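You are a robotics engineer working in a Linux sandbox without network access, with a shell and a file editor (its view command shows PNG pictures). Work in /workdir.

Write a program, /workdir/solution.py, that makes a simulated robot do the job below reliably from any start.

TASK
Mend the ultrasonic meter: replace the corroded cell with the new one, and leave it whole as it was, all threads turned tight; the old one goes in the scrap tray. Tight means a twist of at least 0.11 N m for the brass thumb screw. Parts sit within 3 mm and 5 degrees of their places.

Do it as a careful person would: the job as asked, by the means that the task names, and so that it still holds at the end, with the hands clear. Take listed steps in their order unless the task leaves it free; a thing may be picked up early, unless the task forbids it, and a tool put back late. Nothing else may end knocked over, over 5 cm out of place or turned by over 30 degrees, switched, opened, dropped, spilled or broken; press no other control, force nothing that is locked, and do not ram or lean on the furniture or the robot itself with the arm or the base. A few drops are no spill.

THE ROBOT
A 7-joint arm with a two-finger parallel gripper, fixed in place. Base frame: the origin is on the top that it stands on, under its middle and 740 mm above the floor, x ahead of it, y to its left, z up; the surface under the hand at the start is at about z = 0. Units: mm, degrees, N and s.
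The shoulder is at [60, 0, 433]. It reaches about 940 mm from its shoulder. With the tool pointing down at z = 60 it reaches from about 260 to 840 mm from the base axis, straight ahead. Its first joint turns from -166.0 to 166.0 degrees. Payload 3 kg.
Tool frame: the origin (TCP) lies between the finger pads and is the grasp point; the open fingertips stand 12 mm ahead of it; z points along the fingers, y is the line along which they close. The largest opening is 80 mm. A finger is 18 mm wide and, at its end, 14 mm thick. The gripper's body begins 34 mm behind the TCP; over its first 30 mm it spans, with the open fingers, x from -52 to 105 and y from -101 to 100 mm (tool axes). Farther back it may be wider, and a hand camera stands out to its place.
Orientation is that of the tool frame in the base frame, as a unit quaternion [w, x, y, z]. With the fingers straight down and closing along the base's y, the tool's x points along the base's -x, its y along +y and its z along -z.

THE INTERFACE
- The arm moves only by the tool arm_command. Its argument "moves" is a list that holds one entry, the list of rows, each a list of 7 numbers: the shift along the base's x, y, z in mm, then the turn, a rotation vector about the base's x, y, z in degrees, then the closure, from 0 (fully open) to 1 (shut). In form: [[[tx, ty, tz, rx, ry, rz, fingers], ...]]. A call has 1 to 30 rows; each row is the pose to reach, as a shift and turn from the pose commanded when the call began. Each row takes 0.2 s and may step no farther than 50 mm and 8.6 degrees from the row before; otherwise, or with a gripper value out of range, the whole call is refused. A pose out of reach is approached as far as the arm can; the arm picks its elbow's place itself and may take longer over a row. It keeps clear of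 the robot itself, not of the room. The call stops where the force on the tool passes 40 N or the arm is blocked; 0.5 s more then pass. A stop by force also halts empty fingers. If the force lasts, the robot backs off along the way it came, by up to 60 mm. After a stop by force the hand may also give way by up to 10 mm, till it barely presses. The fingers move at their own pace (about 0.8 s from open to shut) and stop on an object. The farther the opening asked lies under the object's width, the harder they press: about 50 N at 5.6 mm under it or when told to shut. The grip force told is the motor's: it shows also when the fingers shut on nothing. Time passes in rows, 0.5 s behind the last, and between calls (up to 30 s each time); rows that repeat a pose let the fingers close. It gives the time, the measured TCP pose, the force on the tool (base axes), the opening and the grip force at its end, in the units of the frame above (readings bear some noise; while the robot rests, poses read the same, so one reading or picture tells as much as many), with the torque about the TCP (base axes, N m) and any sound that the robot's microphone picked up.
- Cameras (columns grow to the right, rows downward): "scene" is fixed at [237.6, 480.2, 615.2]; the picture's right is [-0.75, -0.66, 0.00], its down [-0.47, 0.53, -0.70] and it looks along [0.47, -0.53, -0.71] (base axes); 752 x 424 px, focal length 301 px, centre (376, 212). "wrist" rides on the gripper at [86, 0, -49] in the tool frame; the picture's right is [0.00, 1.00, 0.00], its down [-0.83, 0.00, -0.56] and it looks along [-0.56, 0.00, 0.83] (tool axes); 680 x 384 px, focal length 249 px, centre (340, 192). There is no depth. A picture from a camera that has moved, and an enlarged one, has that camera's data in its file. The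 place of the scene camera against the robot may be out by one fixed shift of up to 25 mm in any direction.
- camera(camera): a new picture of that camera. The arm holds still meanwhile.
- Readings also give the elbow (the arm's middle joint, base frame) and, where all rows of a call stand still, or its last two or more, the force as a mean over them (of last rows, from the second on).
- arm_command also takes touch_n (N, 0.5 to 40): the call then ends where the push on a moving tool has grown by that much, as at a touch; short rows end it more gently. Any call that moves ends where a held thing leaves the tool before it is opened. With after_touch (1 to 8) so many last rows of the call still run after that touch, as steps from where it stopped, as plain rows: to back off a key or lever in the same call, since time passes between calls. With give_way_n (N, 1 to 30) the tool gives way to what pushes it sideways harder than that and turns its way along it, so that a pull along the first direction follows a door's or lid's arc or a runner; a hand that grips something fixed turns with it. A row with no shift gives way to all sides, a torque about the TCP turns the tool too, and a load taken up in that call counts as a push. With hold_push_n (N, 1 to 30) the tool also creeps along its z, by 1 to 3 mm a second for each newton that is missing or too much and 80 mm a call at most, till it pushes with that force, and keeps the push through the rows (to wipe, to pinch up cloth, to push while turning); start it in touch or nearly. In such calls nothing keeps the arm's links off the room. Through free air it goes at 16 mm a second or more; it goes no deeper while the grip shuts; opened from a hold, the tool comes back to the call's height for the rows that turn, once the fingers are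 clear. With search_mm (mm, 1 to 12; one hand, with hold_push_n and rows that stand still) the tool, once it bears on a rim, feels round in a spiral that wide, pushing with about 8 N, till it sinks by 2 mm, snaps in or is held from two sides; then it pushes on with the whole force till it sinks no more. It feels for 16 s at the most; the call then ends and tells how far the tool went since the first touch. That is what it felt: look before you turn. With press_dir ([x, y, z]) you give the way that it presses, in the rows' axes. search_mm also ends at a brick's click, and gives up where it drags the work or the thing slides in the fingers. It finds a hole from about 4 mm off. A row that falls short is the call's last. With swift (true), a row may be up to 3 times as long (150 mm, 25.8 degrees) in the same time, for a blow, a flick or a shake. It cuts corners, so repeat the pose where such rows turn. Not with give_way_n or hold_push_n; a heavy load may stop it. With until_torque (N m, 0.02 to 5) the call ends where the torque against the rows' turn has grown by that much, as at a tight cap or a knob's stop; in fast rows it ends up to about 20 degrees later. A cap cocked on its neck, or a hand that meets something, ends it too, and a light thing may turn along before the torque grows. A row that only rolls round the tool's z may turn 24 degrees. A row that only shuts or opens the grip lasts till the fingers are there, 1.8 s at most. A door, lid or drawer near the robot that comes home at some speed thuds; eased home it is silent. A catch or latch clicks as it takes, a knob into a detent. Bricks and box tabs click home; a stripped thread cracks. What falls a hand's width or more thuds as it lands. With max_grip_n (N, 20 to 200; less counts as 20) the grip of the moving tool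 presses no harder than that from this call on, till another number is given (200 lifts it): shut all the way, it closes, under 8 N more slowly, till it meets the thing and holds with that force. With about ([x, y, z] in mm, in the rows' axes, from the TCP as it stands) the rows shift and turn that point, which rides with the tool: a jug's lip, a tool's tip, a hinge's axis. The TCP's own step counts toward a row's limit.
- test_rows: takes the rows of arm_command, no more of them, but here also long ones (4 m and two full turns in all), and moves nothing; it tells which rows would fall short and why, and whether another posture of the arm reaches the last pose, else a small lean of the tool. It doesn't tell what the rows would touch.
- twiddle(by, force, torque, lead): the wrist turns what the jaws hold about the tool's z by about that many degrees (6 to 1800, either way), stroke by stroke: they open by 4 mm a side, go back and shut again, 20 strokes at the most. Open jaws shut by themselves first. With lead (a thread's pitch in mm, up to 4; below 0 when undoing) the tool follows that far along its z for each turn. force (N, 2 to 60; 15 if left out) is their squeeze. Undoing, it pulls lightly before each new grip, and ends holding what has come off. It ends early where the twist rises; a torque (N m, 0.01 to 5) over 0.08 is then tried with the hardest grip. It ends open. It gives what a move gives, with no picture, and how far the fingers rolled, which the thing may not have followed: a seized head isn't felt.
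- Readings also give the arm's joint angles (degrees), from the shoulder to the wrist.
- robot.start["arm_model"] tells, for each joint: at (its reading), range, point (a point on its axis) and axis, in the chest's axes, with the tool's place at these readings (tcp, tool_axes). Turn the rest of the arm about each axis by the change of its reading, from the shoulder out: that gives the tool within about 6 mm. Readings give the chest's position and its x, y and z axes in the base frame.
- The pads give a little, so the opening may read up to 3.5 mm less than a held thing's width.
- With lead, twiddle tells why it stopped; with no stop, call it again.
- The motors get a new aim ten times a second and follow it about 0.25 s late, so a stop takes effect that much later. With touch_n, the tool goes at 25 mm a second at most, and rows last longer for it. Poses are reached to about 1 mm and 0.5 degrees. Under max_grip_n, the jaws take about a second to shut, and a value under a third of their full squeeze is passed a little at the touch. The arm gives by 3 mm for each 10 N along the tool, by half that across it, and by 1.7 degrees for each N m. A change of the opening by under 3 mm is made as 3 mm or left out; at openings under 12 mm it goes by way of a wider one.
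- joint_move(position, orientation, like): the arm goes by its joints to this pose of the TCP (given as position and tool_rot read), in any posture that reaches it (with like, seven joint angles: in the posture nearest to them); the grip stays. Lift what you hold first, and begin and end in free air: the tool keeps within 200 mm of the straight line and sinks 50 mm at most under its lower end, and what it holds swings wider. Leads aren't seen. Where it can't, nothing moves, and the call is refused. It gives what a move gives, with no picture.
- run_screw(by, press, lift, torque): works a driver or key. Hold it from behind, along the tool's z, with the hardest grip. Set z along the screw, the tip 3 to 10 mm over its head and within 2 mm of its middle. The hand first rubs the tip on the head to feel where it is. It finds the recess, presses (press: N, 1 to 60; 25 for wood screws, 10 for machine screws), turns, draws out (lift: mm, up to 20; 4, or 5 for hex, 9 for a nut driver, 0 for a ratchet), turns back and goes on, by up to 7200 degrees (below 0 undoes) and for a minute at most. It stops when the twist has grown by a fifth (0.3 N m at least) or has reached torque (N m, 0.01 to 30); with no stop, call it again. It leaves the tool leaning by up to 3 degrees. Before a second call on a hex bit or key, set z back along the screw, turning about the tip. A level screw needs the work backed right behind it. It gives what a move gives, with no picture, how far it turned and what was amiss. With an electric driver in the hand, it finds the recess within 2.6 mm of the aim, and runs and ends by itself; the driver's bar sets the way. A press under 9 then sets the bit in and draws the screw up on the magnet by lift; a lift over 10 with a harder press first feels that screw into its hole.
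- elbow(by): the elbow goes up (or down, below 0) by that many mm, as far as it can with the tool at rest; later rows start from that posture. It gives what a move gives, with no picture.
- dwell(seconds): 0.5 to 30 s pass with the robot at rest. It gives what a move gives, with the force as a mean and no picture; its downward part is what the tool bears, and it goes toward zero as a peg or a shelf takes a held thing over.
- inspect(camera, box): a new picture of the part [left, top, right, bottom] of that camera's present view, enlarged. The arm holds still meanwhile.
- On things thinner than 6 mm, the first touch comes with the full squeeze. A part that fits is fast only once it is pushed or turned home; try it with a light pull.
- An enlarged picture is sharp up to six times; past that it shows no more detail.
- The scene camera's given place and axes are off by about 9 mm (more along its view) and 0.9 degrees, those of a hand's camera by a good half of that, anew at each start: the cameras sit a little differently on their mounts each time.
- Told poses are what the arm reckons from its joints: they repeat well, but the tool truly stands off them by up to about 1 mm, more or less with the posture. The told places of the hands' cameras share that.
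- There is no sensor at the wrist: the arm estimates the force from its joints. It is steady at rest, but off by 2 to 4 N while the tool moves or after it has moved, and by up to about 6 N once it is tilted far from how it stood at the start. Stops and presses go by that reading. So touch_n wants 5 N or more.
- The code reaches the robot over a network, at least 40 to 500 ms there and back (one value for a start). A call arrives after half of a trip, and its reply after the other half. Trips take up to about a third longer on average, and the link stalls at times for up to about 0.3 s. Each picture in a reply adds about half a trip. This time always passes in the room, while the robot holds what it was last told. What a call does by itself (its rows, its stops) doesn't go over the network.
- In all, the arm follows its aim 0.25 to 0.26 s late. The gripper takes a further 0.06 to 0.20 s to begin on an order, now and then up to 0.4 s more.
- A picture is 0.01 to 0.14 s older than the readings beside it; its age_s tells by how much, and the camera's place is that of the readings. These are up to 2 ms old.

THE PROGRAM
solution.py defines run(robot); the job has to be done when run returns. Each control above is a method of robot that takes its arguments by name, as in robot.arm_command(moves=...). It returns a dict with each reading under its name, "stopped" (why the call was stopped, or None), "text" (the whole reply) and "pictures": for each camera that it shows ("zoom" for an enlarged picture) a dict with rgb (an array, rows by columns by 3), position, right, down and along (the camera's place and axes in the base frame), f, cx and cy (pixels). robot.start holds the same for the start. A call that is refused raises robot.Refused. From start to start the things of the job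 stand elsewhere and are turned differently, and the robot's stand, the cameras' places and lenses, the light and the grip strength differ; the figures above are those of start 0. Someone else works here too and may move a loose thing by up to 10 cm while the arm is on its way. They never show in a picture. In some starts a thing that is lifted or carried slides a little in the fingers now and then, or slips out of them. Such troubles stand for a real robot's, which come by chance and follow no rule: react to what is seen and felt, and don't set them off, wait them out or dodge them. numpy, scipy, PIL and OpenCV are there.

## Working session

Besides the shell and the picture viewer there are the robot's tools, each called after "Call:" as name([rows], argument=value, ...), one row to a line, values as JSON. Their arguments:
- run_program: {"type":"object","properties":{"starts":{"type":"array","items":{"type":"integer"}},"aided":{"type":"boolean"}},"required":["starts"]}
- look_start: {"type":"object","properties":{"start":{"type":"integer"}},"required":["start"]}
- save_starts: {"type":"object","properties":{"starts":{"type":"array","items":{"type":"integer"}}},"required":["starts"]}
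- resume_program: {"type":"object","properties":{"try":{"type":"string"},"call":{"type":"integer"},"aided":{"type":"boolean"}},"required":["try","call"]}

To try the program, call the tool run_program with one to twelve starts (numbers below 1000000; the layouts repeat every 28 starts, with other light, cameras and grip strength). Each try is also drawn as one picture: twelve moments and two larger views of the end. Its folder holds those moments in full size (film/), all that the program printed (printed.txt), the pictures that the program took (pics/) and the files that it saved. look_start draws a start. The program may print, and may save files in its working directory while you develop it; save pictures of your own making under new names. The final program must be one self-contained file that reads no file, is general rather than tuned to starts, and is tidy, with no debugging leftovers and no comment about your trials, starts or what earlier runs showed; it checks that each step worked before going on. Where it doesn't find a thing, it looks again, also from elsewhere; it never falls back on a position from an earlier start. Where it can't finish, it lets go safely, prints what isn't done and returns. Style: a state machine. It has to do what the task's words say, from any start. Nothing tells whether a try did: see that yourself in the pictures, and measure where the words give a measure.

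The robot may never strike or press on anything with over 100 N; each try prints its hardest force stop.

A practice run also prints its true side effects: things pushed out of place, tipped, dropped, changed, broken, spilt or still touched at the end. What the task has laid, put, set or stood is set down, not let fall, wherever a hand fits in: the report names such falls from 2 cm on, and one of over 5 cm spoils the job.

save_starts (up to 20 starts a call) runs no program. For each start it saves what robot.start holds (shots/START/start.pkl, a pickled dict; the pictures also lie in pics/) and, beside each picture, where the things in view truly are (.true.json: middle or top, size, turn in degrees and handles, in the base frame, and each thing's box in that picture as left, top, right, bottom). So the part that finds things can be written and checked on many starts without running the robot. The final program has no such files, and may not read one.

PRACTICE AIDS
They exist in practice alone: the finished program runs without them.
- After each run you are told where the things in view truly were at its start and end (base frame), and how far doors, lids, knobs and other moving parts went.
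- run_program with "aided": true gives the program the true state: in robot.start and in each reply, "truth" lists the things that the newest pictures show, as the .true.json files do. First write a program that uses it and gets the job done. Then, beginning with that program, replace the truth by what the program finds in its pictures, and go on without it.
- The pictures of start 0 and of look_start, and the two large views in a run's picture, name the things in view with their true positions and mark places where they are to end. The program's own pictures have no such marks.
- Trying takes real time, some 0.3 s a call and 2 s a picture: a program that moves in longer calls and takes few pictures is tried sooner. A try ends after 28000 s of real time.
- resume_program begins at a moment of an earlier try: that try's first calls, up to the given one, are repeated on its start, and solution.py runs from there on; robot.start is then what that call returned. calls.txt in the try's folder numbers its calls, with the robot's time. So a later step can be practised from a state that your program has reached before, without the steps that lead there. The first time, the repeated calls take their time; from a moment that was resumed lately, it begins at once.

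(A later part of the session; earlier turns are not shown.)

View /workdir/pics/t.png

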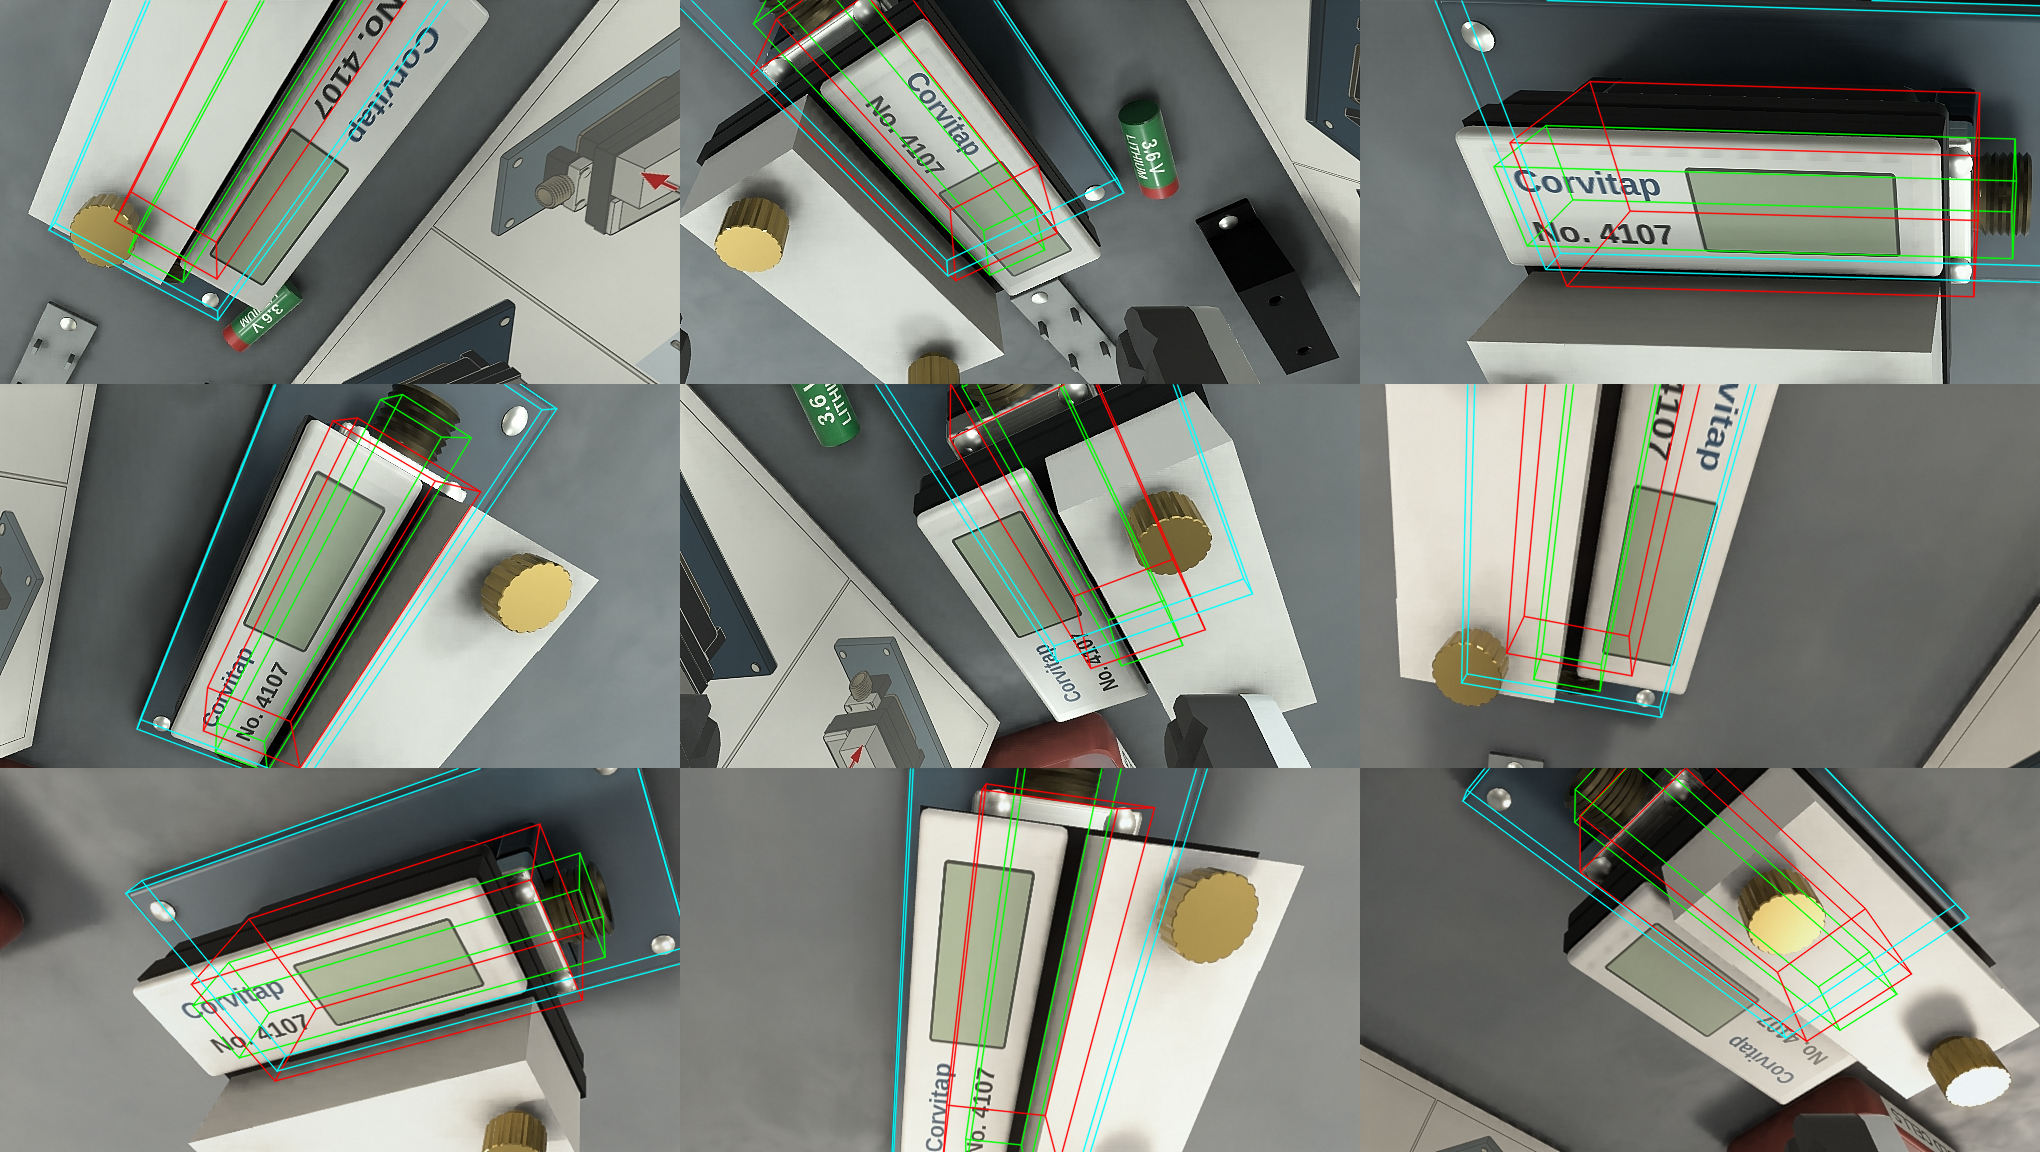

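```bash
cd /workdir && wc -l src/*.py && cat src/a_geom.py src/b_view.py
```

```text
  183 src/a_geom.py
  203 src/b_view.py
  312 src/c_find.py
  191 src/d_arm.py
  597 src/e_job.py
   59 src/z_dev.py
 1545 total
"""Change the cell of the ultrasonic meter.

A state machine: find the meter, calibrate the hand camera on its display, undo the thumb screws,
lift the cover off with the screws hanging in it, put the old cell in the scrap tray, press the new
one in with its red end at the red post, put the cover back and tighten the screws.

Units are mm, degrees and N. Poses are 4x4 matrices. The meter's frame lies on the table under the
middle of the cover, with x toward the red post and y toward the display.
"""
import itertools
from collections import Counter
from dataclasses import dataclass

import cv2
import numpy as np
from scipy import ndimage
from scipy.optimize import least_squares
from scipy.spatial.transform import Rotation

# ---------------------------------------------------------------- sizes of the parts

DECK_Z = 78.0
SCREW_X = 44.0
HEAD_RADIUS, HEAD_HEIGHT = 9.0, 15.0
THREAD_PITCH, THREAD_ANGLE = 0.7, 2200.0
COVER_LENGTH, COVER_WIDTH, COVER_HEIGHT = 111.0, 45.0, 28.0
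CELL_RADIUS, CELL_BACK, CELL_BAND, CELL_FRONT = 9.0, -25.0, 15.5, 24.0
CELL_LENGTH, CELL_SEAT_Z = 50.0, 91.0
LCD = (-3.5, 45.5, 35.4, 58.9)
LCD_Z = 84.3
TRAY_LENGTH, TRAY_WIDTH, TRAY_HEIGHT, TRAY_FLOOR = 140.0, 100.0, 30.0, 4.0
LEAFLET_WIDTH, LEAFLET_HEIGHT, LEAFLET_LEAN, LEAFLET_DEPTH = 420.0, 265.0, 125.0, 195.0

# Boxes are (x0, x1, y0, y1, z0, z1).
METER_BODY = (-57, 57, -24, 68, 0, LCD_Z)
METER_PLATE = (-104, 104, -28, 76, 0, 11)
METER_PIPE = (-80, 80, 0, 48, 0, 62)
CELL_HOLDER = (-31, 31, -16, 16, DECK_Z, 100)
SCREW_STAND = (168, 250, 98, 126, 0, 43)
BENCH_FITTINGS = [METER_BODY, METER_PLATE, METER_PIPE, CELL_HOLDER, SCREW_STAND,
                  (155, 265, 98, 126, 0, 8), (150, 342, -14, 17, 0, 4)]
BENCH_FITTINGS += [(x - 3, x + 3, y - 1.5, y + 1.5, 0, 13) for x in (180, 220, 270, 310) for y in (-9.5, 12.5)]
COVER_BOX = (-COVER_LENGTH / 2, COVER_LENGTH / 2, -COVER_WIDTH / 2, COVER_WIDTH / 2, 0, COVER_HEIGHT)
HEAD_BOXES = [(x - 11, x + 11, -11, 11, COVER_HEIGHT, COVER_HEIGHT + 21) for x in (-SCREW_X, SCREW_X)]
CELL_BOX = (-26, 26, -9, 9, -9, 9)
TRAY_BOX = (-TRAY_LENGTH / 2, TRAY_LENGTH / 2, -TRAY_WIDTH / 2, TRAY_WIDTH / 2, 0, TRAY_HEIGHT)

# The robot: its slab and mast in the base frame, its hand in the tool frame.
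SHOULDER, SHOULDER_Z = np.array([60.0, 0.0]), 433.0
WRIST_BEHIND, WRIST_INWARD, WRIST_REACH = 207.0, 88.0, 695.0
WRIST_ANGLES = (-190.0, 88.0)
ROBOT_STAND = [(-230, 145, -115, 220, 0, 102), (-200, -130, 145, 215, 0, 900)]
TABLE = (-2000, 2000, -2000, 2000, -100, 0)
FINGERTIP = 12.0
HAND_BOXES = [(-24, 24, -101, 101, -105, -34), (-53, -24, -17, 17, -88, -45),
              (70, 106, -16, 16, -88, -42), (24, 70, -7, 7, -100, -65), (-45, 45, -90, 85, -160, -105)]


def finger_boxes(opening, narrowest=None):
    """The two fingers; with narrowest, all the room that they pass through while they close that far."""
    inner, outer = (opening if narrowest is None else narrowest) / 2, opening / 2
    return [(-9, 9, *sorted((side * inner, side * (outer + thickness))), top, tip)
            for side in (-1, 1) for thickness, top, tip in ((14, -8, FINGERTIP), (25, -34, -8))]


# ---------------------------------------------------------------- poses

DOWN = np.diag([1.0, -1.0, -1.0, 1.0])  # frame @ DOWN is the tool pointing down, its camera on the frame's +x side


def wrap(angle):
    return (angle + 180.0) % 360.0 - 180.0


def unit(vector):
    return vector / np.linalg.norm(vector, axis=-1, keepdims=True)


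def heading(vector):
    return float(np.degrees(np.arctan2(vector[1], vector[0])))


def motion(x=0.0, y=0.0, z=0.0, rx=0.0, ry=0.0, rz=0.0):
    """The pose of a shift and a rotation vector."""
    pose = np.eye(4)
    pose[:3, :3] = cv2.Rodrigues(np.radians([rx, ry, rz]).astype(float))[0]
    pose[:3, 3] = x, y, z
    return pose


def level(x, y, z, yaw):
    return motion(x, y, z, rz=yaw)


def raised(pose, height):
    return motion(z=height) @ pose


def inverse(pose):
    return np.linalg.inv(pose)


def apply(pose, points):
    return np.asarray(points, float) @ pose[:3, :3].T + pose[:3, 3]


def place(pose):
    return pose[:3, 3]


def yaw_of(pose):
    return heading(pose[:3, 0])


def tilt_of(pose):
    return float(np.degrees(np.arccos(np.clip(abs(pose[2, 2]), 0, 1))))


def rotation_between(start, end):
    return Rotation.from_matrix(end[:3, :3] @ start[:3, :3].T).as_rotvec(degrees=True)


def stepped(pose, step):
    """A pose after a shift and a turn about its own origin, both in the base's axes."""
    after = motion(0, 0, 0, *step[3:6]) @ pose
    after[:3, 3] = place(pose) + step[:3]
    return after


def step_between(start, end):
    return np.concatenate([place(end) - place(start), rotation_between(start, end)])


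def distance(a, b):
    return float(np.linalg.norm(place(a) - place(b)))


def grown(box, margin):
    return tuple(np.array(box) + margin * np.array([-1, 1, -1, 1, -1, 1]))


def pack(solids):
    """Turn (pose, box) pairs into arrays of middles, axes and half sizes."""
    poses, boxes = np.array([pose for pose, _ in solids]), np.array([box for _, box in solids], float)
    middles = (poses[:, :3, :3] @ (boxes[:, ::2] + boxes[:, 1::2])[..., None] / 2)[..., 0] + poses[:, :3, 3]
    return middles, poses[:, :3, :3].transpose(0, 2, 1), (boxes[:, 1::2] - boxes[:, ::2]) / 2


def gap(first, second):
    """The least gap between two packs of boxes, by separating axes; below 0 where they overlap."""
    (middle_a, axes_a, half_a), (middle_b, axes_b, half_b) = first, second
    pairs = len(middle_a), len(middle_b)
    crossed = np.cross(axes_a[:, None, :, None], axes_b[None, :, None]).reshape(*pairs, 9, 3)
    ways = np.concatenate([np.broadcast_to(axes_a[:, None], (*pairs, 3, 3)),
                           np.broadcast_to(axes_b[None], (*pairs, 3, 3)), unit(crossed + 1e-9)], 2)
    apart = np.abs(ways @ (middle_b[None] - middle_a[:, None])[..., None])[..., 0]
    apart -= np.abs(ways @ (axes_a * half_a[..., None]).transpose(0, 2, 1)[:, None]).sum(-1)
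    apart -= np.abs(ways @ (axes_b * half_b[..., None]).transpose(0, 2, 1)[None]).sum(-1)
    return float(apart.max(-1).min())


def hidden_by(box, eye, points):
    """Which points the box hides from the eye; all are given in the box's frame."""
    ray = points - eye
    ray = np.where(np.abs(ray) < 1e-9, 1e-9, ray)
    a, b = (np.array(box[::2]) - eye) / ray, (np.array(box[1::2]) - eye) / ray
    enter, leave = np.minimum(a, b).max(-1), np.maximum(a, b).min(-1)
    return (enter < leave) & (leave > 0) & (enter < 0.995)


def ring(x, radius, count=48):
    """A circle about the x axis."""
    angles = np.linspace(0, 2 * np.pi, count, endpoint=False)
    return np.stack([np.full(count, x), radius * np.cos(angles), radius * np.sin(angles)], 1)


def grid(*axes):
    return np.array(list(itertools.product(*axes)), float)



def corners_of(box):
    return grid(box[:2], box[2:4], box[4:])

# ---------------------------------------------------------------- pictures

def told_pose(picture):
    """The camera's pose as the robot tells it: x to the right, y down, z along the view."""
    left, _, right = np.linalg.svd(np.array([picture["right"], picture["down"], picture["along"]], float).T)
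    pose = np.eye(4)
    pose[:3, :3], pose[:3, 3] = left @ right, picture["position"]
    return pose


def colour_cast(rgb):
    """The tint of the picture's grey things, as a gain for each channel."""
    pixels = rgb[::4, ::4].reshape(-1, 3).astype(float)
    pixels = pixels[(pixels.min(1) > 35) & (pixels.max(1) < 245)]
    if len(pixels) < 50:
        return np.ones(3)
    return np.median(pixels / pixels.mean(1, keepdims=True), 0)


class View:
    """A picture with its camera. The blockers are (pose, box) pairs that may hide things in it."""

    def __init__(self, picture, mount_error=np.zeros(6), cast=None, blockers=()):
        self.told = told_pose(picture)
        self.pose = self.told @ motion(*mount_error)
        self.f = picture["f"]
        self.centre = np.array([picture["cx"], picture["cy"]]) - 0.5
        self.rgb = np.asarray(picture["rgb"])
        self.size = np.array(self.rgb.shape[1::-1])
        self.cast = colour_cast(self.rgb) if cast is None else cast
        self.colour = (self.rgb / self.cast).astype(np.float32)
        self.grey = self.colour.mean(2)
        self.blockers = list(blockers)

    def project(self, points, pose=None):
        pose = self.pose if pose is None else pose
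        local = (np.asarray(points, float) - place(pose)) @ pose[:3, :3]
        return self.centre + self.f * local[..., :2] / np.maximum(local[..., 2:], 1.0)

    def ray(self, pixel):
        return unit(self.pose[:3, :3] @ np.append((np.asarray(pixel) - self.centre) / self.f, 1.0))

    def on_plane(self, pixel, z):
        """Where the pixel's ray meets that height, or None."""
        ray = self.ray(pixel)
        return None if ray[2] > -0.1 else place(self.pose) + ray * (z - self.pose[2, 3]) / ray[2]

    def scale(self, point):
        """Pixels per mm at that point."""
        return self.f / max((point - place(self.pose)) @ self.pose[:3, 2], 1.0)

    def within(self, pixels, border=2.0):
        return ((pixels >= border) & (pixels <= self.size - 1 - border)).all(-1)

    def sees(self, points, blockers=()):
        seen = self.within(self.project(points))
        for pose, box in self.blockers + list(blockers):
            into = inverse(pose)
            seen &= ~hidden_by(box, apply(into, place(self.pose)), apply(into, points))
        return seen

    def unblocked(self, border=0):
        """The pixels that lie more than border pixels from the blockers and the picture's edge."""
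        mask = np.ones(self.grey.shape, np.uint8)
        for pose, box in self.blockers:
            outline = cv2.convexHull(self.project(apply(pose, corners_of(box))).astype(np.int32))
            cv2.fillConvexPoly(mask, outline, 0)
        return cv2.erode(mask, np.ones((2 * border + 1,) * 2, np.uint8), borderValue=0) > 0

    @staticmethod
    def sample(image, pixels):
        coordinates = [pixels[..., 1], pixels[..., 0]]
        if image.ndim == 2:
            return ndimage.map_coordinates(image, coordinates, order=1, mode="nearest")
        return np.stack([View.sample(image[..., i], pixels) for i in range(image.shape[2])], -1)

    def hue_map(self, name, blur=0.7):
        """How red, green, pale green or brass-coloured each pixel is; grey gives 0."""
        r, g, b = cv2.split(cv2.GaussianBlur(self.colour, (0, 0), blur))
        total = r + g + b + 25.0
        if name == "red":
            return (r - g - np.abs(g - b)) / total
        if name == "green":
            return (g - np.maximum(r, b)) / total
        if name == "pale green":
            return (2 * g - r - b) / total
        return (g - b - 0.8 * np.abs(0.78 * r - g)) / total


def blobs(mask, least_area, close=0):
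    """The pixels (column, row) of each patch of a mask, the largest first."""
    mask = mask.astype(np.uint8)
    joined = cv2.morphologyEx(mask, cv2.MORPH_CLOSE, np.ones((close, close), np.uint8)) if close > 1 else mask
    _, labels, stats, _ = cv2.connectedComponentsWithStats(joined)
    found = []
    for label in np.argsort(-stats[1:, cv2.CC_STAT_AREA]) + 1:
        x, y, w, h, area = stats[label]
        if area < least_area:
            break
        rows, columns = np.nonzero(labels[y:y + h, x:x + w] == label)
        found.append(np.stack([columns + x, rows + y], 1).astype(float))
    return found


def crossing(rays):
    """The point nearest to some (origin, direction) rays, and by how much it misses them."""
    across = [np.eye(3) - np.outer(direction, direction) for _, direction in rays]
    point = np.linalg.lstsq(sum(across), sum(m @ origin for m, (origin, _) in zip(across, rays)), rcond=None)[0]
    return point, max(np.linalg.norm(m @ (point - origin)) for m, (origin, _) in zip(across, rays))


def trace(view, points, tangents, reach, dark_line=False):
    """Look across a predicted outline, up to reach mm to each side, for its edge or dark line.

    Gives the pixels found, the normals in the picture, and which points gave a result.
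    """
    pixels = view.project(points)
    along = unit(view.project(points + 0.1 * tangents) - pixels + 1e-12)
    normals = along[:, ::-1] * (-1, 1)
    scale = view.scale(points.mean(0))
    half = int(np.clip(reach * scale, 3, 60)) + 2
    offsets = np.arange(-half, half + 0.1, 0.5)
    spread = np.linspace(-1, 1, 5) * np.clip(0.7 * scale, 1.0, 4.0)
    probes = (pixels[:, None, None] + offsets[:, None, None] * normals[:, None, None]
              + spread[:, None] * along[:, None, None])
    if dark_line:
        profile = view.sample(view.grey, probes).mean(2)
        width = 2 * np.clip(0.45 * scale, 1.0, 3.0)
        strength = ndimage.gaussian_filter1d(profile, width, 1, order=2, mode="nearest") * width ** 2
    else:
        profile = view.sample(view.colour, probes).mean(2)
        slope = ndimage.gaussian_filter1d(profile, 2.2, 1, order=1, mode="nearest")
        strength = np.linalg.norm(slope, axis=2) * 2.2
    peaks = (strength[:, 1:-1] >= strength[:, :-2]) & (strength[:, 1:-1] > strength[:, 2:])
    merit = np.sqrt(np.maximum(strength[:, 1:-1], 0)) * np.exp(-0.7 * (offsets[1:-1] / half) ** 2) * peaks
    best, each = merit.argmax(1) + 1, np.arange(len(points))
    before, at, after = (strength[each, best + i] for i in (-1, 0, 1))
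    offset = offsets[best] + 0.25 * (before - after) / np.minimum(before - 2 * at + after, -1e-6)
    found = pixels + np.clip(offset, -half, half)[:, None] * normals
    return found, normals, (merit.max(1) > 0) & (at > 3.0) & view.within(found, 3)


def fit_outline(views, outline, pose, slack, reaches, dark_line=False):
    """Move a pose, by about the six values of slack, until its outline lies on the pictures' edges.

    outline(view, pose) gives the visible points and their tangents in the thing's own frame.
    Returns the pose and the share of the outline that was found where it should be.
    """
    slack, change, share = np.array(slack, float), np.zeros(6), 0.0
    for reach in reaches:
        now, matches, wanted = pose @ motion(*change), [], 0
        for view in views:
            points, tangents = outline(view, now)
            if len(points) < 4:
                continue
            found, normals, good = trace(view, apply(now, points), tangents @ now[:3, :3].T, reach, dark_line)
            tolerance = max(0.15 * reach * view.scale(place(now)), 0.5)
            matches.append((view, points[good], found[good], normals[good], tolerance))
            wanted += len(points)
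        if sum(len(match[1]) for match in matches) < 8:
            return now, 0.0

        def misses(values):
            moved = pose @ motion(*values)
            return np.concatenate([((view.project(apply(moved, points)) - found) * normals).sum(1) / tolerance
                                   for view, points, found, normals, tolerance in matches])

        def cost(values):
            miss = misses(values)
            return np.concatenate([np.sign(miss) * np.sqrt(np.log1p(miss ** 2)), values / slack])

        change = least_squares(cost, change, x_scale=slack, max_nfev=25).x
        share = float((np.abs(misses(change)) < 2.5).sum() / wanted)
    return pose @ motion(*change), share


def fit_hulls(parts, pose, slack):
    """Move a pose until bodies fill patches of pixels. parts holds (view, body's points, pixels).

    Returns the pose and the typical miss in mm.
    """
    directions = ring(0, 1, 32)[:, 1:]
    slack, terms = np.array(slack, float), []
    for view, points, pixels in parts:
        extent = pixels @ directions.T
        columns, rows = pixels[extent.argmax(0)].astype(int).T
        uncut = view.unblocked(2)[rows, columns]
        terms.append((view, points, directions[uncut], extent.max(0)[uncut] + 0.5, view.scale(place(pose))))

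    def misses(values):
        moved = pose @ motion(*values)
        return np.concatenate([((view.project(apply(moved, points)) @ ways.T).max(0) - extent) / scale
                               for view, points, ways, extent, scale in terms])

    def cost(values):
        miss = misses(values) / 0.7
        return np.concatenate([np.sign(miss) * np.sqrt(2 * np.sqrt(1 + miss ** 2) - 2), values / slack])

    change = least_squares(cost, np.zeros(6), x_scale=slack, max_nfev=40).x
    miss = np.abs(misses(change))
    return pose @ motion(*change), float(np.percentile(miss, 70)) if len(miss) > 8 else np.inf
```

```bash
cd /workdir && cat src/c_find.py
```

```text
# ---------------------------------------------------------------- finding the meter

def meter_pattern():
    """Points on and round the shut meter, each with its brightness from 0 to 1."""
    top = DECK_Z + COVER_HEIGHT
    groups = [(grid((-24, -12, 0, 12, 24), (-15, 0, 15), [top]), 1.0),
              (grid((-50, 50), (-17, 17), [top]), 1.0),
              (grid((-46, -30, -14), (34, 48, 62), [LCD_Z + 0.5]), 0.9),
              (grid((6, 21, 36), (42, 53), [LCD_Z + 0.5]), 0.7),
              (grid((-92, 92), (0, 16, 32, 48), [12]), 0.2),
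              (grid((-75, 75), (-18, 66), [12]), 0.2),
              (grid((-45, -22, 0, 22, 45), (-24.5, 68.5), [68]), 0.0),
              (grid((-57.5, 57.5), (-12, 10, 32, 54), [68]), 0.0),
              (grid((-125, 125), (-20, 25, 70), [0]), 0.5),
              (grid((-70, 0, 70), (-55, 100), [0]), 0.5)]
    return np.vstack([points for points, _ in groups]), np.concatenate([np.full(len(p), v) for p, v in groups])


def brass_spots(view, z):
    """The middles of brass patches that could be screw heads at that height, as (pixel, point)."""
    spots = []
    for pixels in blobs(view.hue_map("brass") > 0.075, 3, close=3)[:60]:
        pixel = (pixels.min(0) + pixels.max(0)) / 2
        point = view.on_plane(pixel, z)
        if point is not None and 40 < len(pixels) / view.scale(point) ** 2 < 900:
            spots.append((pixel, point))
    return spots


def find_meter(view):
    """Rough poses of the meter as (score, pose), the likeliest first."""
    points, shades = meter_pattern()
    head_z = DECK_Z + COVER_HEIGHT + 9
    brightness = np.log(cv2.GaussianBlur(view.grey, (0, 0), 0.8) + 12)
    brass = cv2.dilate(view.hue_map("brass"), np.ones((3, 3), np.uint8))
    solids = [METER_BODY, (*COVER_BOX[:4], DECK_Z, DECK_Z + COVER_HEIGHT - 0.5)]
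    results = []
    for _, head in brass_spots(view, head_z):
        if not 250 < np.linalg.norm(head[:2] - SHOULDER) < 850:
            continue
        poses = np.array([level(head[0], head[1], 0, yaw) @ motion(x=end * SCREW_X)
                          for yaw in range(0, 360, 3) for end in (-1, 1)])
        turns, origins = poses[:, :3, :3], poses[:, None, :3, 3]
        eyes = (place(view.pose) - origins) @ turns
        world = points @ turns.transpose(0, 2, 1) + origins
        pixels = view.project(world)
        seen = view.sees(world)
        for box in solids:
            seen &= ~hidden_by(box, eyes, points)
        count = np.maximum(seen.sum(1, keepdims=True), 1)
        values = view.sample(brightness, pixels)
        a = (values - (values * seen).sum(1, keepdims=True) / count) * seen
        b = (shades - (shades * seen).sum(1, keepdims=True) / count) * seen
        match = (a * b).sum(1) / np.sqrt((a * a).sum(1) * (b * b).sum(1) + 1e-6)
        heads = view.project(grid((-SCREW_X, SCREW_X), [0], [head_z]) @ turns.transpose(0, 2, 1) + origins)
        both = np.where(view.within(heads), np.clip(view.sample(brass, heads) / 0.1, 0, 1), 0.3).min(1)
        score = match * np.minimum(count[:, 0] / 40, 1) + 0.3 * both
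        results.append((float(score.max()), poses[score.argmax()]))
    return sorted(results, key=lambda result: -result[0])


def lcd_outline(view, pose):
    x0, x1, y0, y1 = LCD
    long_sides = grid(np.linspace(x0 + 4, x1 - 4, 12), (y0, y1), [LCD_Z])
    short_sides = grid((x0, x1), np.linspace(y0 + 3.5, y1 - 3.5, 8), [LCD_Z])
    points = np.vstack([long_sides, short_sides])
    tangents = np.repeat([[1.0, 0, 0], [0, 1.0, 0]], [len(long_sides), len(short_sides)], 0)
    seen = view.sees(apply(pose, points))
    return points[seen], tangents[seen]


def match_lcd(view, meter, span, yaws):
    """Slide the meter's pose, by up to span mm and the given turns, until its LCD lies on the pale green patch."""
    x0, x1, y0, y1 = LCD
    step, rim = 0.5, 5.0
    xs, ys = np.arange(x0 - rim, x1 + rim, step), np.arange(y0 - rim, y1 + rim, step)
    inside = np.maximum.outer(np.maximum(y0 - ys, ys - y1), np.maximum(x0 - xs, xs - x1)) < 0
    template = cv2.GaussianBlur(inside.astype(np.float32), (0, 0), 1.5)
    tint = np.clip(view.hue_map("pale green", 1.5), 0, 0.06)
    pad = int(span / step)
    wide_x, wide_y = np.meshgrid(*(v[0] + step * np.arange(-pad, len(v) + pad) for v in (xs, ys)))
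    plane = np.stack([wide_x, wide_y, np.full(wide_x.shape, LCD_Z)], -1)
    middle = motion((x0 + x1) / 2, (y0 + y1) / 2)
    best = (-1.0, meter)
    for yaw in yaws:
        pose = meter @ middle @ motion(rz=yaw) @ inverse(middle)
        patch = view.sample(tint, view.project(apply(pose, plane)))
        _, score, _, (column, row) = cv2.minMaxLoc(cv2.matchTemplate(patch, template, cv2.TM_CCOEFF_NORMED))
        if score > best[0]:
            best = (score, pose @ motion((column - pad) * step, (row - pad) * step))
    return best[1]


def calibrate(sightings, meter):
    """Solve for the camera's mount error and the meter's pose from (view, fitted meter pose) pairs.

    Each view may also be off by a little of its own, as the arm's reckoning is.
    """
    traces = []
    for view, pose in sightings:
        points, tangents = lcd_outline(view, pose)
        found, normals, good = trace(view, apply(pose, points), tangents @ pose[:3, :3].T, 0.8, dark_line=True)
        traces.append((view, points[good], found[good], normals[good]))
    arm_slack = np.tile([0.35] * 3 + [0.06] * 3, len(traces))

    def meter_at(values):
        return level(*(place(meter)[:2] + values[6:8]), values[8], yaw_of(meter) + values[9])

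    def cost(values):
        mount, pose = motion(*values[:6]), meter_at(values)
        terms = [values[:6] / [5, 5, 7, 0.7, 0.7, 0.7], values[8:9] / 0.3, values[10:] / arm_slack]
        for (view, points, found, normals), own in zip(traces, values[10:].reshape(-1, 6)):
            pixels = view.project(apply(pose, points), view.told @ motion(*own) @ mount)
            miss = ((pixels - found) * normals).sum(1) / 0.5
            terms.append(np.sign(miss) * np.sqrt(2 * np.sqrt(1 + miss ** 2) - 2))
        return np.concatenate(terms)

    values = least_squares(cost, np.zeros(10 + len(arm_slack)), max_nfev=60).x
    return values[:6], meter_at(values), float(np.abs(values[10:] / arm_slack).max())


# ---------------------------------------------------------------- finding the loose things

def find_leaflet(views, meter):
    """The pose of the middle of the leaflet's foot, with y toward its back, or None."""
    half = LEAFLET_WIDTH / 2
    slope = unit(np.array([0, LEAFLET_LEAN, LEAFLET_HEIGHT]))
    foot = grid(np.linspace(-half + 8, half - 8, 28), [0], [0])
    rise = np.linspace(15, 150, 7)[:, None] * slope
    edge = np.vstack([foot, rise + (half, 0, 0), rise - (half, 0, 0)])
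    inward = np.vstack([np.tile(slope * 1.3, (len(foot), 1)), np.repeat([[-1, 0, 0], [1, 0, 0]], len(rise), 0)])
    outward = -inward * (1, 1.7, 0)
    images = [np.log(cv2.GaussianBlur(view.grey, (0, 0), 0.8) + 12) for view in views]
    solids = [(meter, (*METER_BODY[:5], 125))]

    def scores(guesses):
        poses = np.array([meter @ level(x, y, 0, yaw) for x, y, yaw in guesses])
        inner, outer = ((edge + 4.5 * way) @ poses[:, :3, :3].transpose(0, 2, 1) + poses[:, None, :3, 3]
                        for way in (inward, outward))
        total, count = np.zeros(inner.shape[:2]), np.zeros(inner.shape[:2])
        for view, image in zip(views, images):
            seen = view.sees(inner, solids)
            step = view.sample(image, view.project(inner)) - view.sample(image, view.project(outer))
            total += np.clip(step / 0.25, -0.5, 1) * seen
            count += seen
        return (total / np.maximum(count, 1)).mean(1)

    def best_of(xs, ys, yaws):
        guesses = grid(xs, ys, yaws)
        score = np.concatenate([scores(part) for part in np.array_split(guesses, len(guesses) // 1500 + 1)])
        return guesses[score.argmax()], score.max()

    (x, y, yaw), _ = best_of(range(-240, 241, 120), range(90, 380, 4), np.arange(-24, 24.1, 1.5))
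    shifts = np.arange(-160, 161, 4)
    score, x, y, yaw = max((s, *guess) for guess, s in (
        best_of([x + shift], y + shift * np.tan(np.radians(yaw)) + np.arange(-6, 7, 2), yaw + np.arange(-2, 2.1, 0.5))
        for shift in shifts))
    return meter @ level(x, y, 0, yaw) if score > 0.4 else None


def leaflet_solids():
    """The leaflet's leaning face and what stands behind it, with a margin, in the leaflet's frame."""
    half, slant = LEAFLET_WIDTH / 2 + 8, np.hypot(LEAFLET_LEAN, LEAFLET_HEIGHT)
    face = motion(rx=-np.degrees(np.arctan2(LEAFLET_LEAN, LEAFLET_HEIGHT)))
    return [(face, (-half, half, -5, 20, 0, slant + 8)),
            (np.eye(4), (-half, half, LEAFLET_LEAN * 0.7, LEAFLET_DEPTH + 10, 0, LEAFLET_HEIGHT * 0.7))]


def shows_leaflet(view, pixel, leaflet):
    """Whether that pixel looks at the leaflet's face, where cells and screws are drawn."""
    if leaflet is None:
        return False
    eye, ray = apply(inverse(leaflet), place(view.pose)), view.ray(pixel) @ leaflet[:3, :3]
    normal = np.array([0, -LEAFLET_HEIGHT, LEAFLET_LEAN])
    if ray @ normal >= 0:
        return False
    x, _, z = eye - ray * (eye @ normal) / (ray @ normal)
    return abs(x) < LEAFLET_WIDTH / 2 + 5 and 12 < z < LEAFLET_HEIGHT + 15


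def tray_body():
    corners = [(sx * (TRAY_LENGTH / 2 - inset), sy * (TRAY_WIDTH / 2 - inset), z)
               for inset, z in ((14, TRAY_HEIGHT - 1), (20, 1)) for sx in (-1, 1) for sy in (-1, 1)]
    return np.vstack([ring(0, 14, 16)[:, [1, 2, 0]] + corner for corner in corners])


def find_tray(view):
    """The pose of the red tray, or None."""
    fits = []
    for pixels in blobs((view.hue_map("red") > 0.09) & view.unblocked(), 150, close=5)[:4]:
        rim = [view.on_plane(pixel, TRAY_HEIGHT * 0.7) for pixel in cv2.convexHull(pixels.astype(np.float32))[:, 0]]
        if any(point is None for point in rim):
            continue
        (x, y), sides, angle = cv2.minAreaRect(np.array([point[:2] for point in rim], np.float32))
        if min(sides) > 70 and 110 < max(sides) < 200:
            fits += [fit_hulls([(view, tray_body(), pixels)], level(x, y, 0, angle + turn), (50, 50, .01, .01, .01, 30))
                     for turn in (0, 90)]
    pose, miss = min(fits, key=lambda fit: fit[1], default=(None, np.inf))
    return pose if miss < 6 else None


def cell_body():
    return np.vstack([ring(CELL_BACK, CELL_RADIUS), ring(CELL_FRONT, CELL_RADIUS)])


def cell_outline(view, pose):
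    """The cell's two long sides, the rims of its ends and the edge of its red band, as far as they show."""
    eye = apply(inverse(pose), place(view.pose))
    toward, spread = np.arctan2(eye[2], eye[1]), np.arccos(min(CELL_RADIUS / np.hypot(*eye[1:]), 1.0))
    points, tangents = [], []
    for angle, x in itertools.product((toward - spread, toward + spread), np.linspace(-22, 21, 14)):
        points.append((x, CELL_RADIUS * np.cos(angle), CELL_RADIUS * np.sin(angle)))
        tangents.append((1.0, 0.0, 0.0))
    for x, far_side in ((CELL_BACK, eye[0] < CELL_BACK), (CELL_BAND, False), (CELL_FRONT, eye[0] > CELL_FRONT)):
        for angle in toward + np.pi * far_side + np.linspace(-1.1, 1.1, 11):
            points.append((x, CELL_RADIUS * np.cos(angle), CELL_RADIUS * np.sin(angle)))
            tangents.append((0.0, -np.sin(angle), np.cos(angle)))
    seen = view.sees(apply(pose, points))
    return np.array(points)[seen], np.array(tangents)[seen]


def cell_patches(view, hue):
    """Patches of that hue with red beside them, as (body's pixels, red pixels)."""
    scale = view.f / max(view.pose[2, 3], 100.0)
    free = view.unblocked()
    red = (view.hue_map("red") > 0.12) & free
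    body = (view.hue_map(hue) > 0.06) & free
    for pixels in blobs(body, max(100 * scale ** 2, 10), close=int(np.clip(4 * scale, 3, 25)))[:8]:
        outside = np.ones(red.shape, np.uint8)
        outside[pixels[:, 1].astype(int), pixels[:, 0].astype(int)] = 0
        near = cv2.distanceTransform(outside, cv2.DIST_L2, 3) < 0.75 * np.sqrt(len(pixels)) + 2
        for band in blobs(red & near, max(0.05 * len(pixels), 3))[:2]:
            yield pixels, band


def find_cell(view, hue, meter, leaflet):
    """The pose of a lying cell of that hue, with x toward its red end, or None."""
    fits = []
    for body, band in cell_patches(view, hue):
        over_meter = view.on_plane(body.mean(0), CELL_SEAT_Z)
        if over_meter is None or shows_leaflet(view, body.mean(0), leaflet):
            continue
        x, y, _ = apply(inverse(meter), over_meter)
        on_meter = METER_BODY[0] < x < METER_BODY[1] and METER_BODY[2] < y < METER_BODY[3]
        z = CELL_SEAT_Z if on_meter else CELL_RADIUS + 1
        back, front = view.on_plane(body.mean(0), z), view.on_plane(band.mean(0), z)
        if front is None or not 12 < np.linalg.norm(front - back) < 45 or np.linalg.norm(back - place(meter)) > 520:
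            continue
        guess = level(*(0.8 * back + 0.2 * front), heading(front - back))
        pose, miss = fit_hulls([(view, cell_body(), np.vstack([body, band]))], guess, (20, 20, 3, .01, 4, 30))
        fits.append((miss / (1.0 + 0.8 / view.scale(place(pose))), pose))
    miss, pose = min(fits, key=lambda fit: fit[0], default=(np.inf, None))
    return pose if miss < 1 else None


def fit_held_cell(view, hue, guess):
    """The pose of the cell in the fingers, where it may have slid and tipped; None if it isn't made out."""
    slack = (10, 0.7, 5, .01, 12, 0.7)
    middle, starts = view.project(place(guess)), [guess]
    for body, band in cell_patches(view, hue):
        if np.linalg.norm(body.mean(0) - middle) < 25 * view.scale(place(guess)):
            starts.append(fit_hulls([(view, cell_body(), np.vstack([body, band]))], guess, slack)[0])
    pose, share = max((fit_outline([view], cell_outline, start, slack, (2, 1, 0.6)) for start in starts),
                      key=lambda fit: fit[1])
    return pose if share > 0.6 else None


def cover_outline(view, pose):
    """The edges of the cover that face the camera and aren't hidden by the screws' heads."""
    eye = apply(inverse(pose), place(view.pose))
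    limits = np.reshape(COVER_BOX, (3, 2))
    faces = np.stack([eye < limits[:, 0] - 3, eye > limits[:, 1] + 3], 1)
    points, tangents = [], []
    for axis, a, b in ((0, 1, 2), (1, 0, 2), (2, 0, 1)):
        for i, j in itertools.product((0, 1), repeat=2):
            if faces[a, i] or faces[b, j]:
                edge = np.zeros(((16, 12, 6)[axis], 3))
                edge[:, axis] = np.linspace(limits[axis, 0] + 3, limits[axis, 1] - 3, len(edge))
                edge[:, a], edge[:, b] = limits[a, i], limits[b, j]
                points.append(edge)
                tangents.append(np.tile(np.eye(3)[axis], (len(edge), 1)))
    points, tangents = np.vstack(points), np.vstack(tangents)
    seen = view.sees(apply(pose, points), [(pose, box) for box in HEAD_BOXES])
    return points[seen], tangents[seen]


def find_cover(view, last):
    """The pose of the cover, found by its two screw heads and turned as it last was, or None."""
    head_z = COVER_HEIGHT + 12
    eye, fits = place(view.pose), []
    spots = [view.on_plane((pixels.min(0) + pixels.max(0)) / 2, 0)
             for pixels in blobs(view.hue_map("brass") > 0.075, 12, close=3)[:8]]
    for a, b in itertools.combinations([spot for spot in spots if spot is not None], 2):
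        middle = eye + ((a + b) / 2 - eye) * 2 * SCREW_X / max(np.linalg.norm(a - b), 1.0)
        if -20 < middle[2] - head_z < 125:
            yaw = yaw_of(last) + wrap(2 * (heading(b - a) - yaw_of(last))) / 2
            guess = level(*middle[:2], max(middle[2] - head_z, 0), yaw)
            fits.append(fit_outline([view], cover_outline, guess, (6, 6, 6, 5, 5, 5), (6, 3, 1.5, 1)))
    pose, share = max(fits, key=lambda fit: fit[1], default=(None, 0))
    return pose if share > 0.55 else None


def fit_held_cover(view, guess):
    """The pose of the cover in the fingers, where it may have slid and tipped; None if it isn't made out."""
    best = (None, 0.55)
    for x, z, pitch in [(0, 0, 0), *grid((0, -8, 8), (0, -7), (0, -9, 9))]:
        fit = fit_outline([view], cover_outline, guess @ motion(x, 0, z, ry=pitch), (8, .7, 5, .5, 8, .7), (5, 2.5, 1, .6))
        best = max(best, fit, key=lambda fit: fit[1])
        if best[1] > 0.8:
            break
    return best[0]
```

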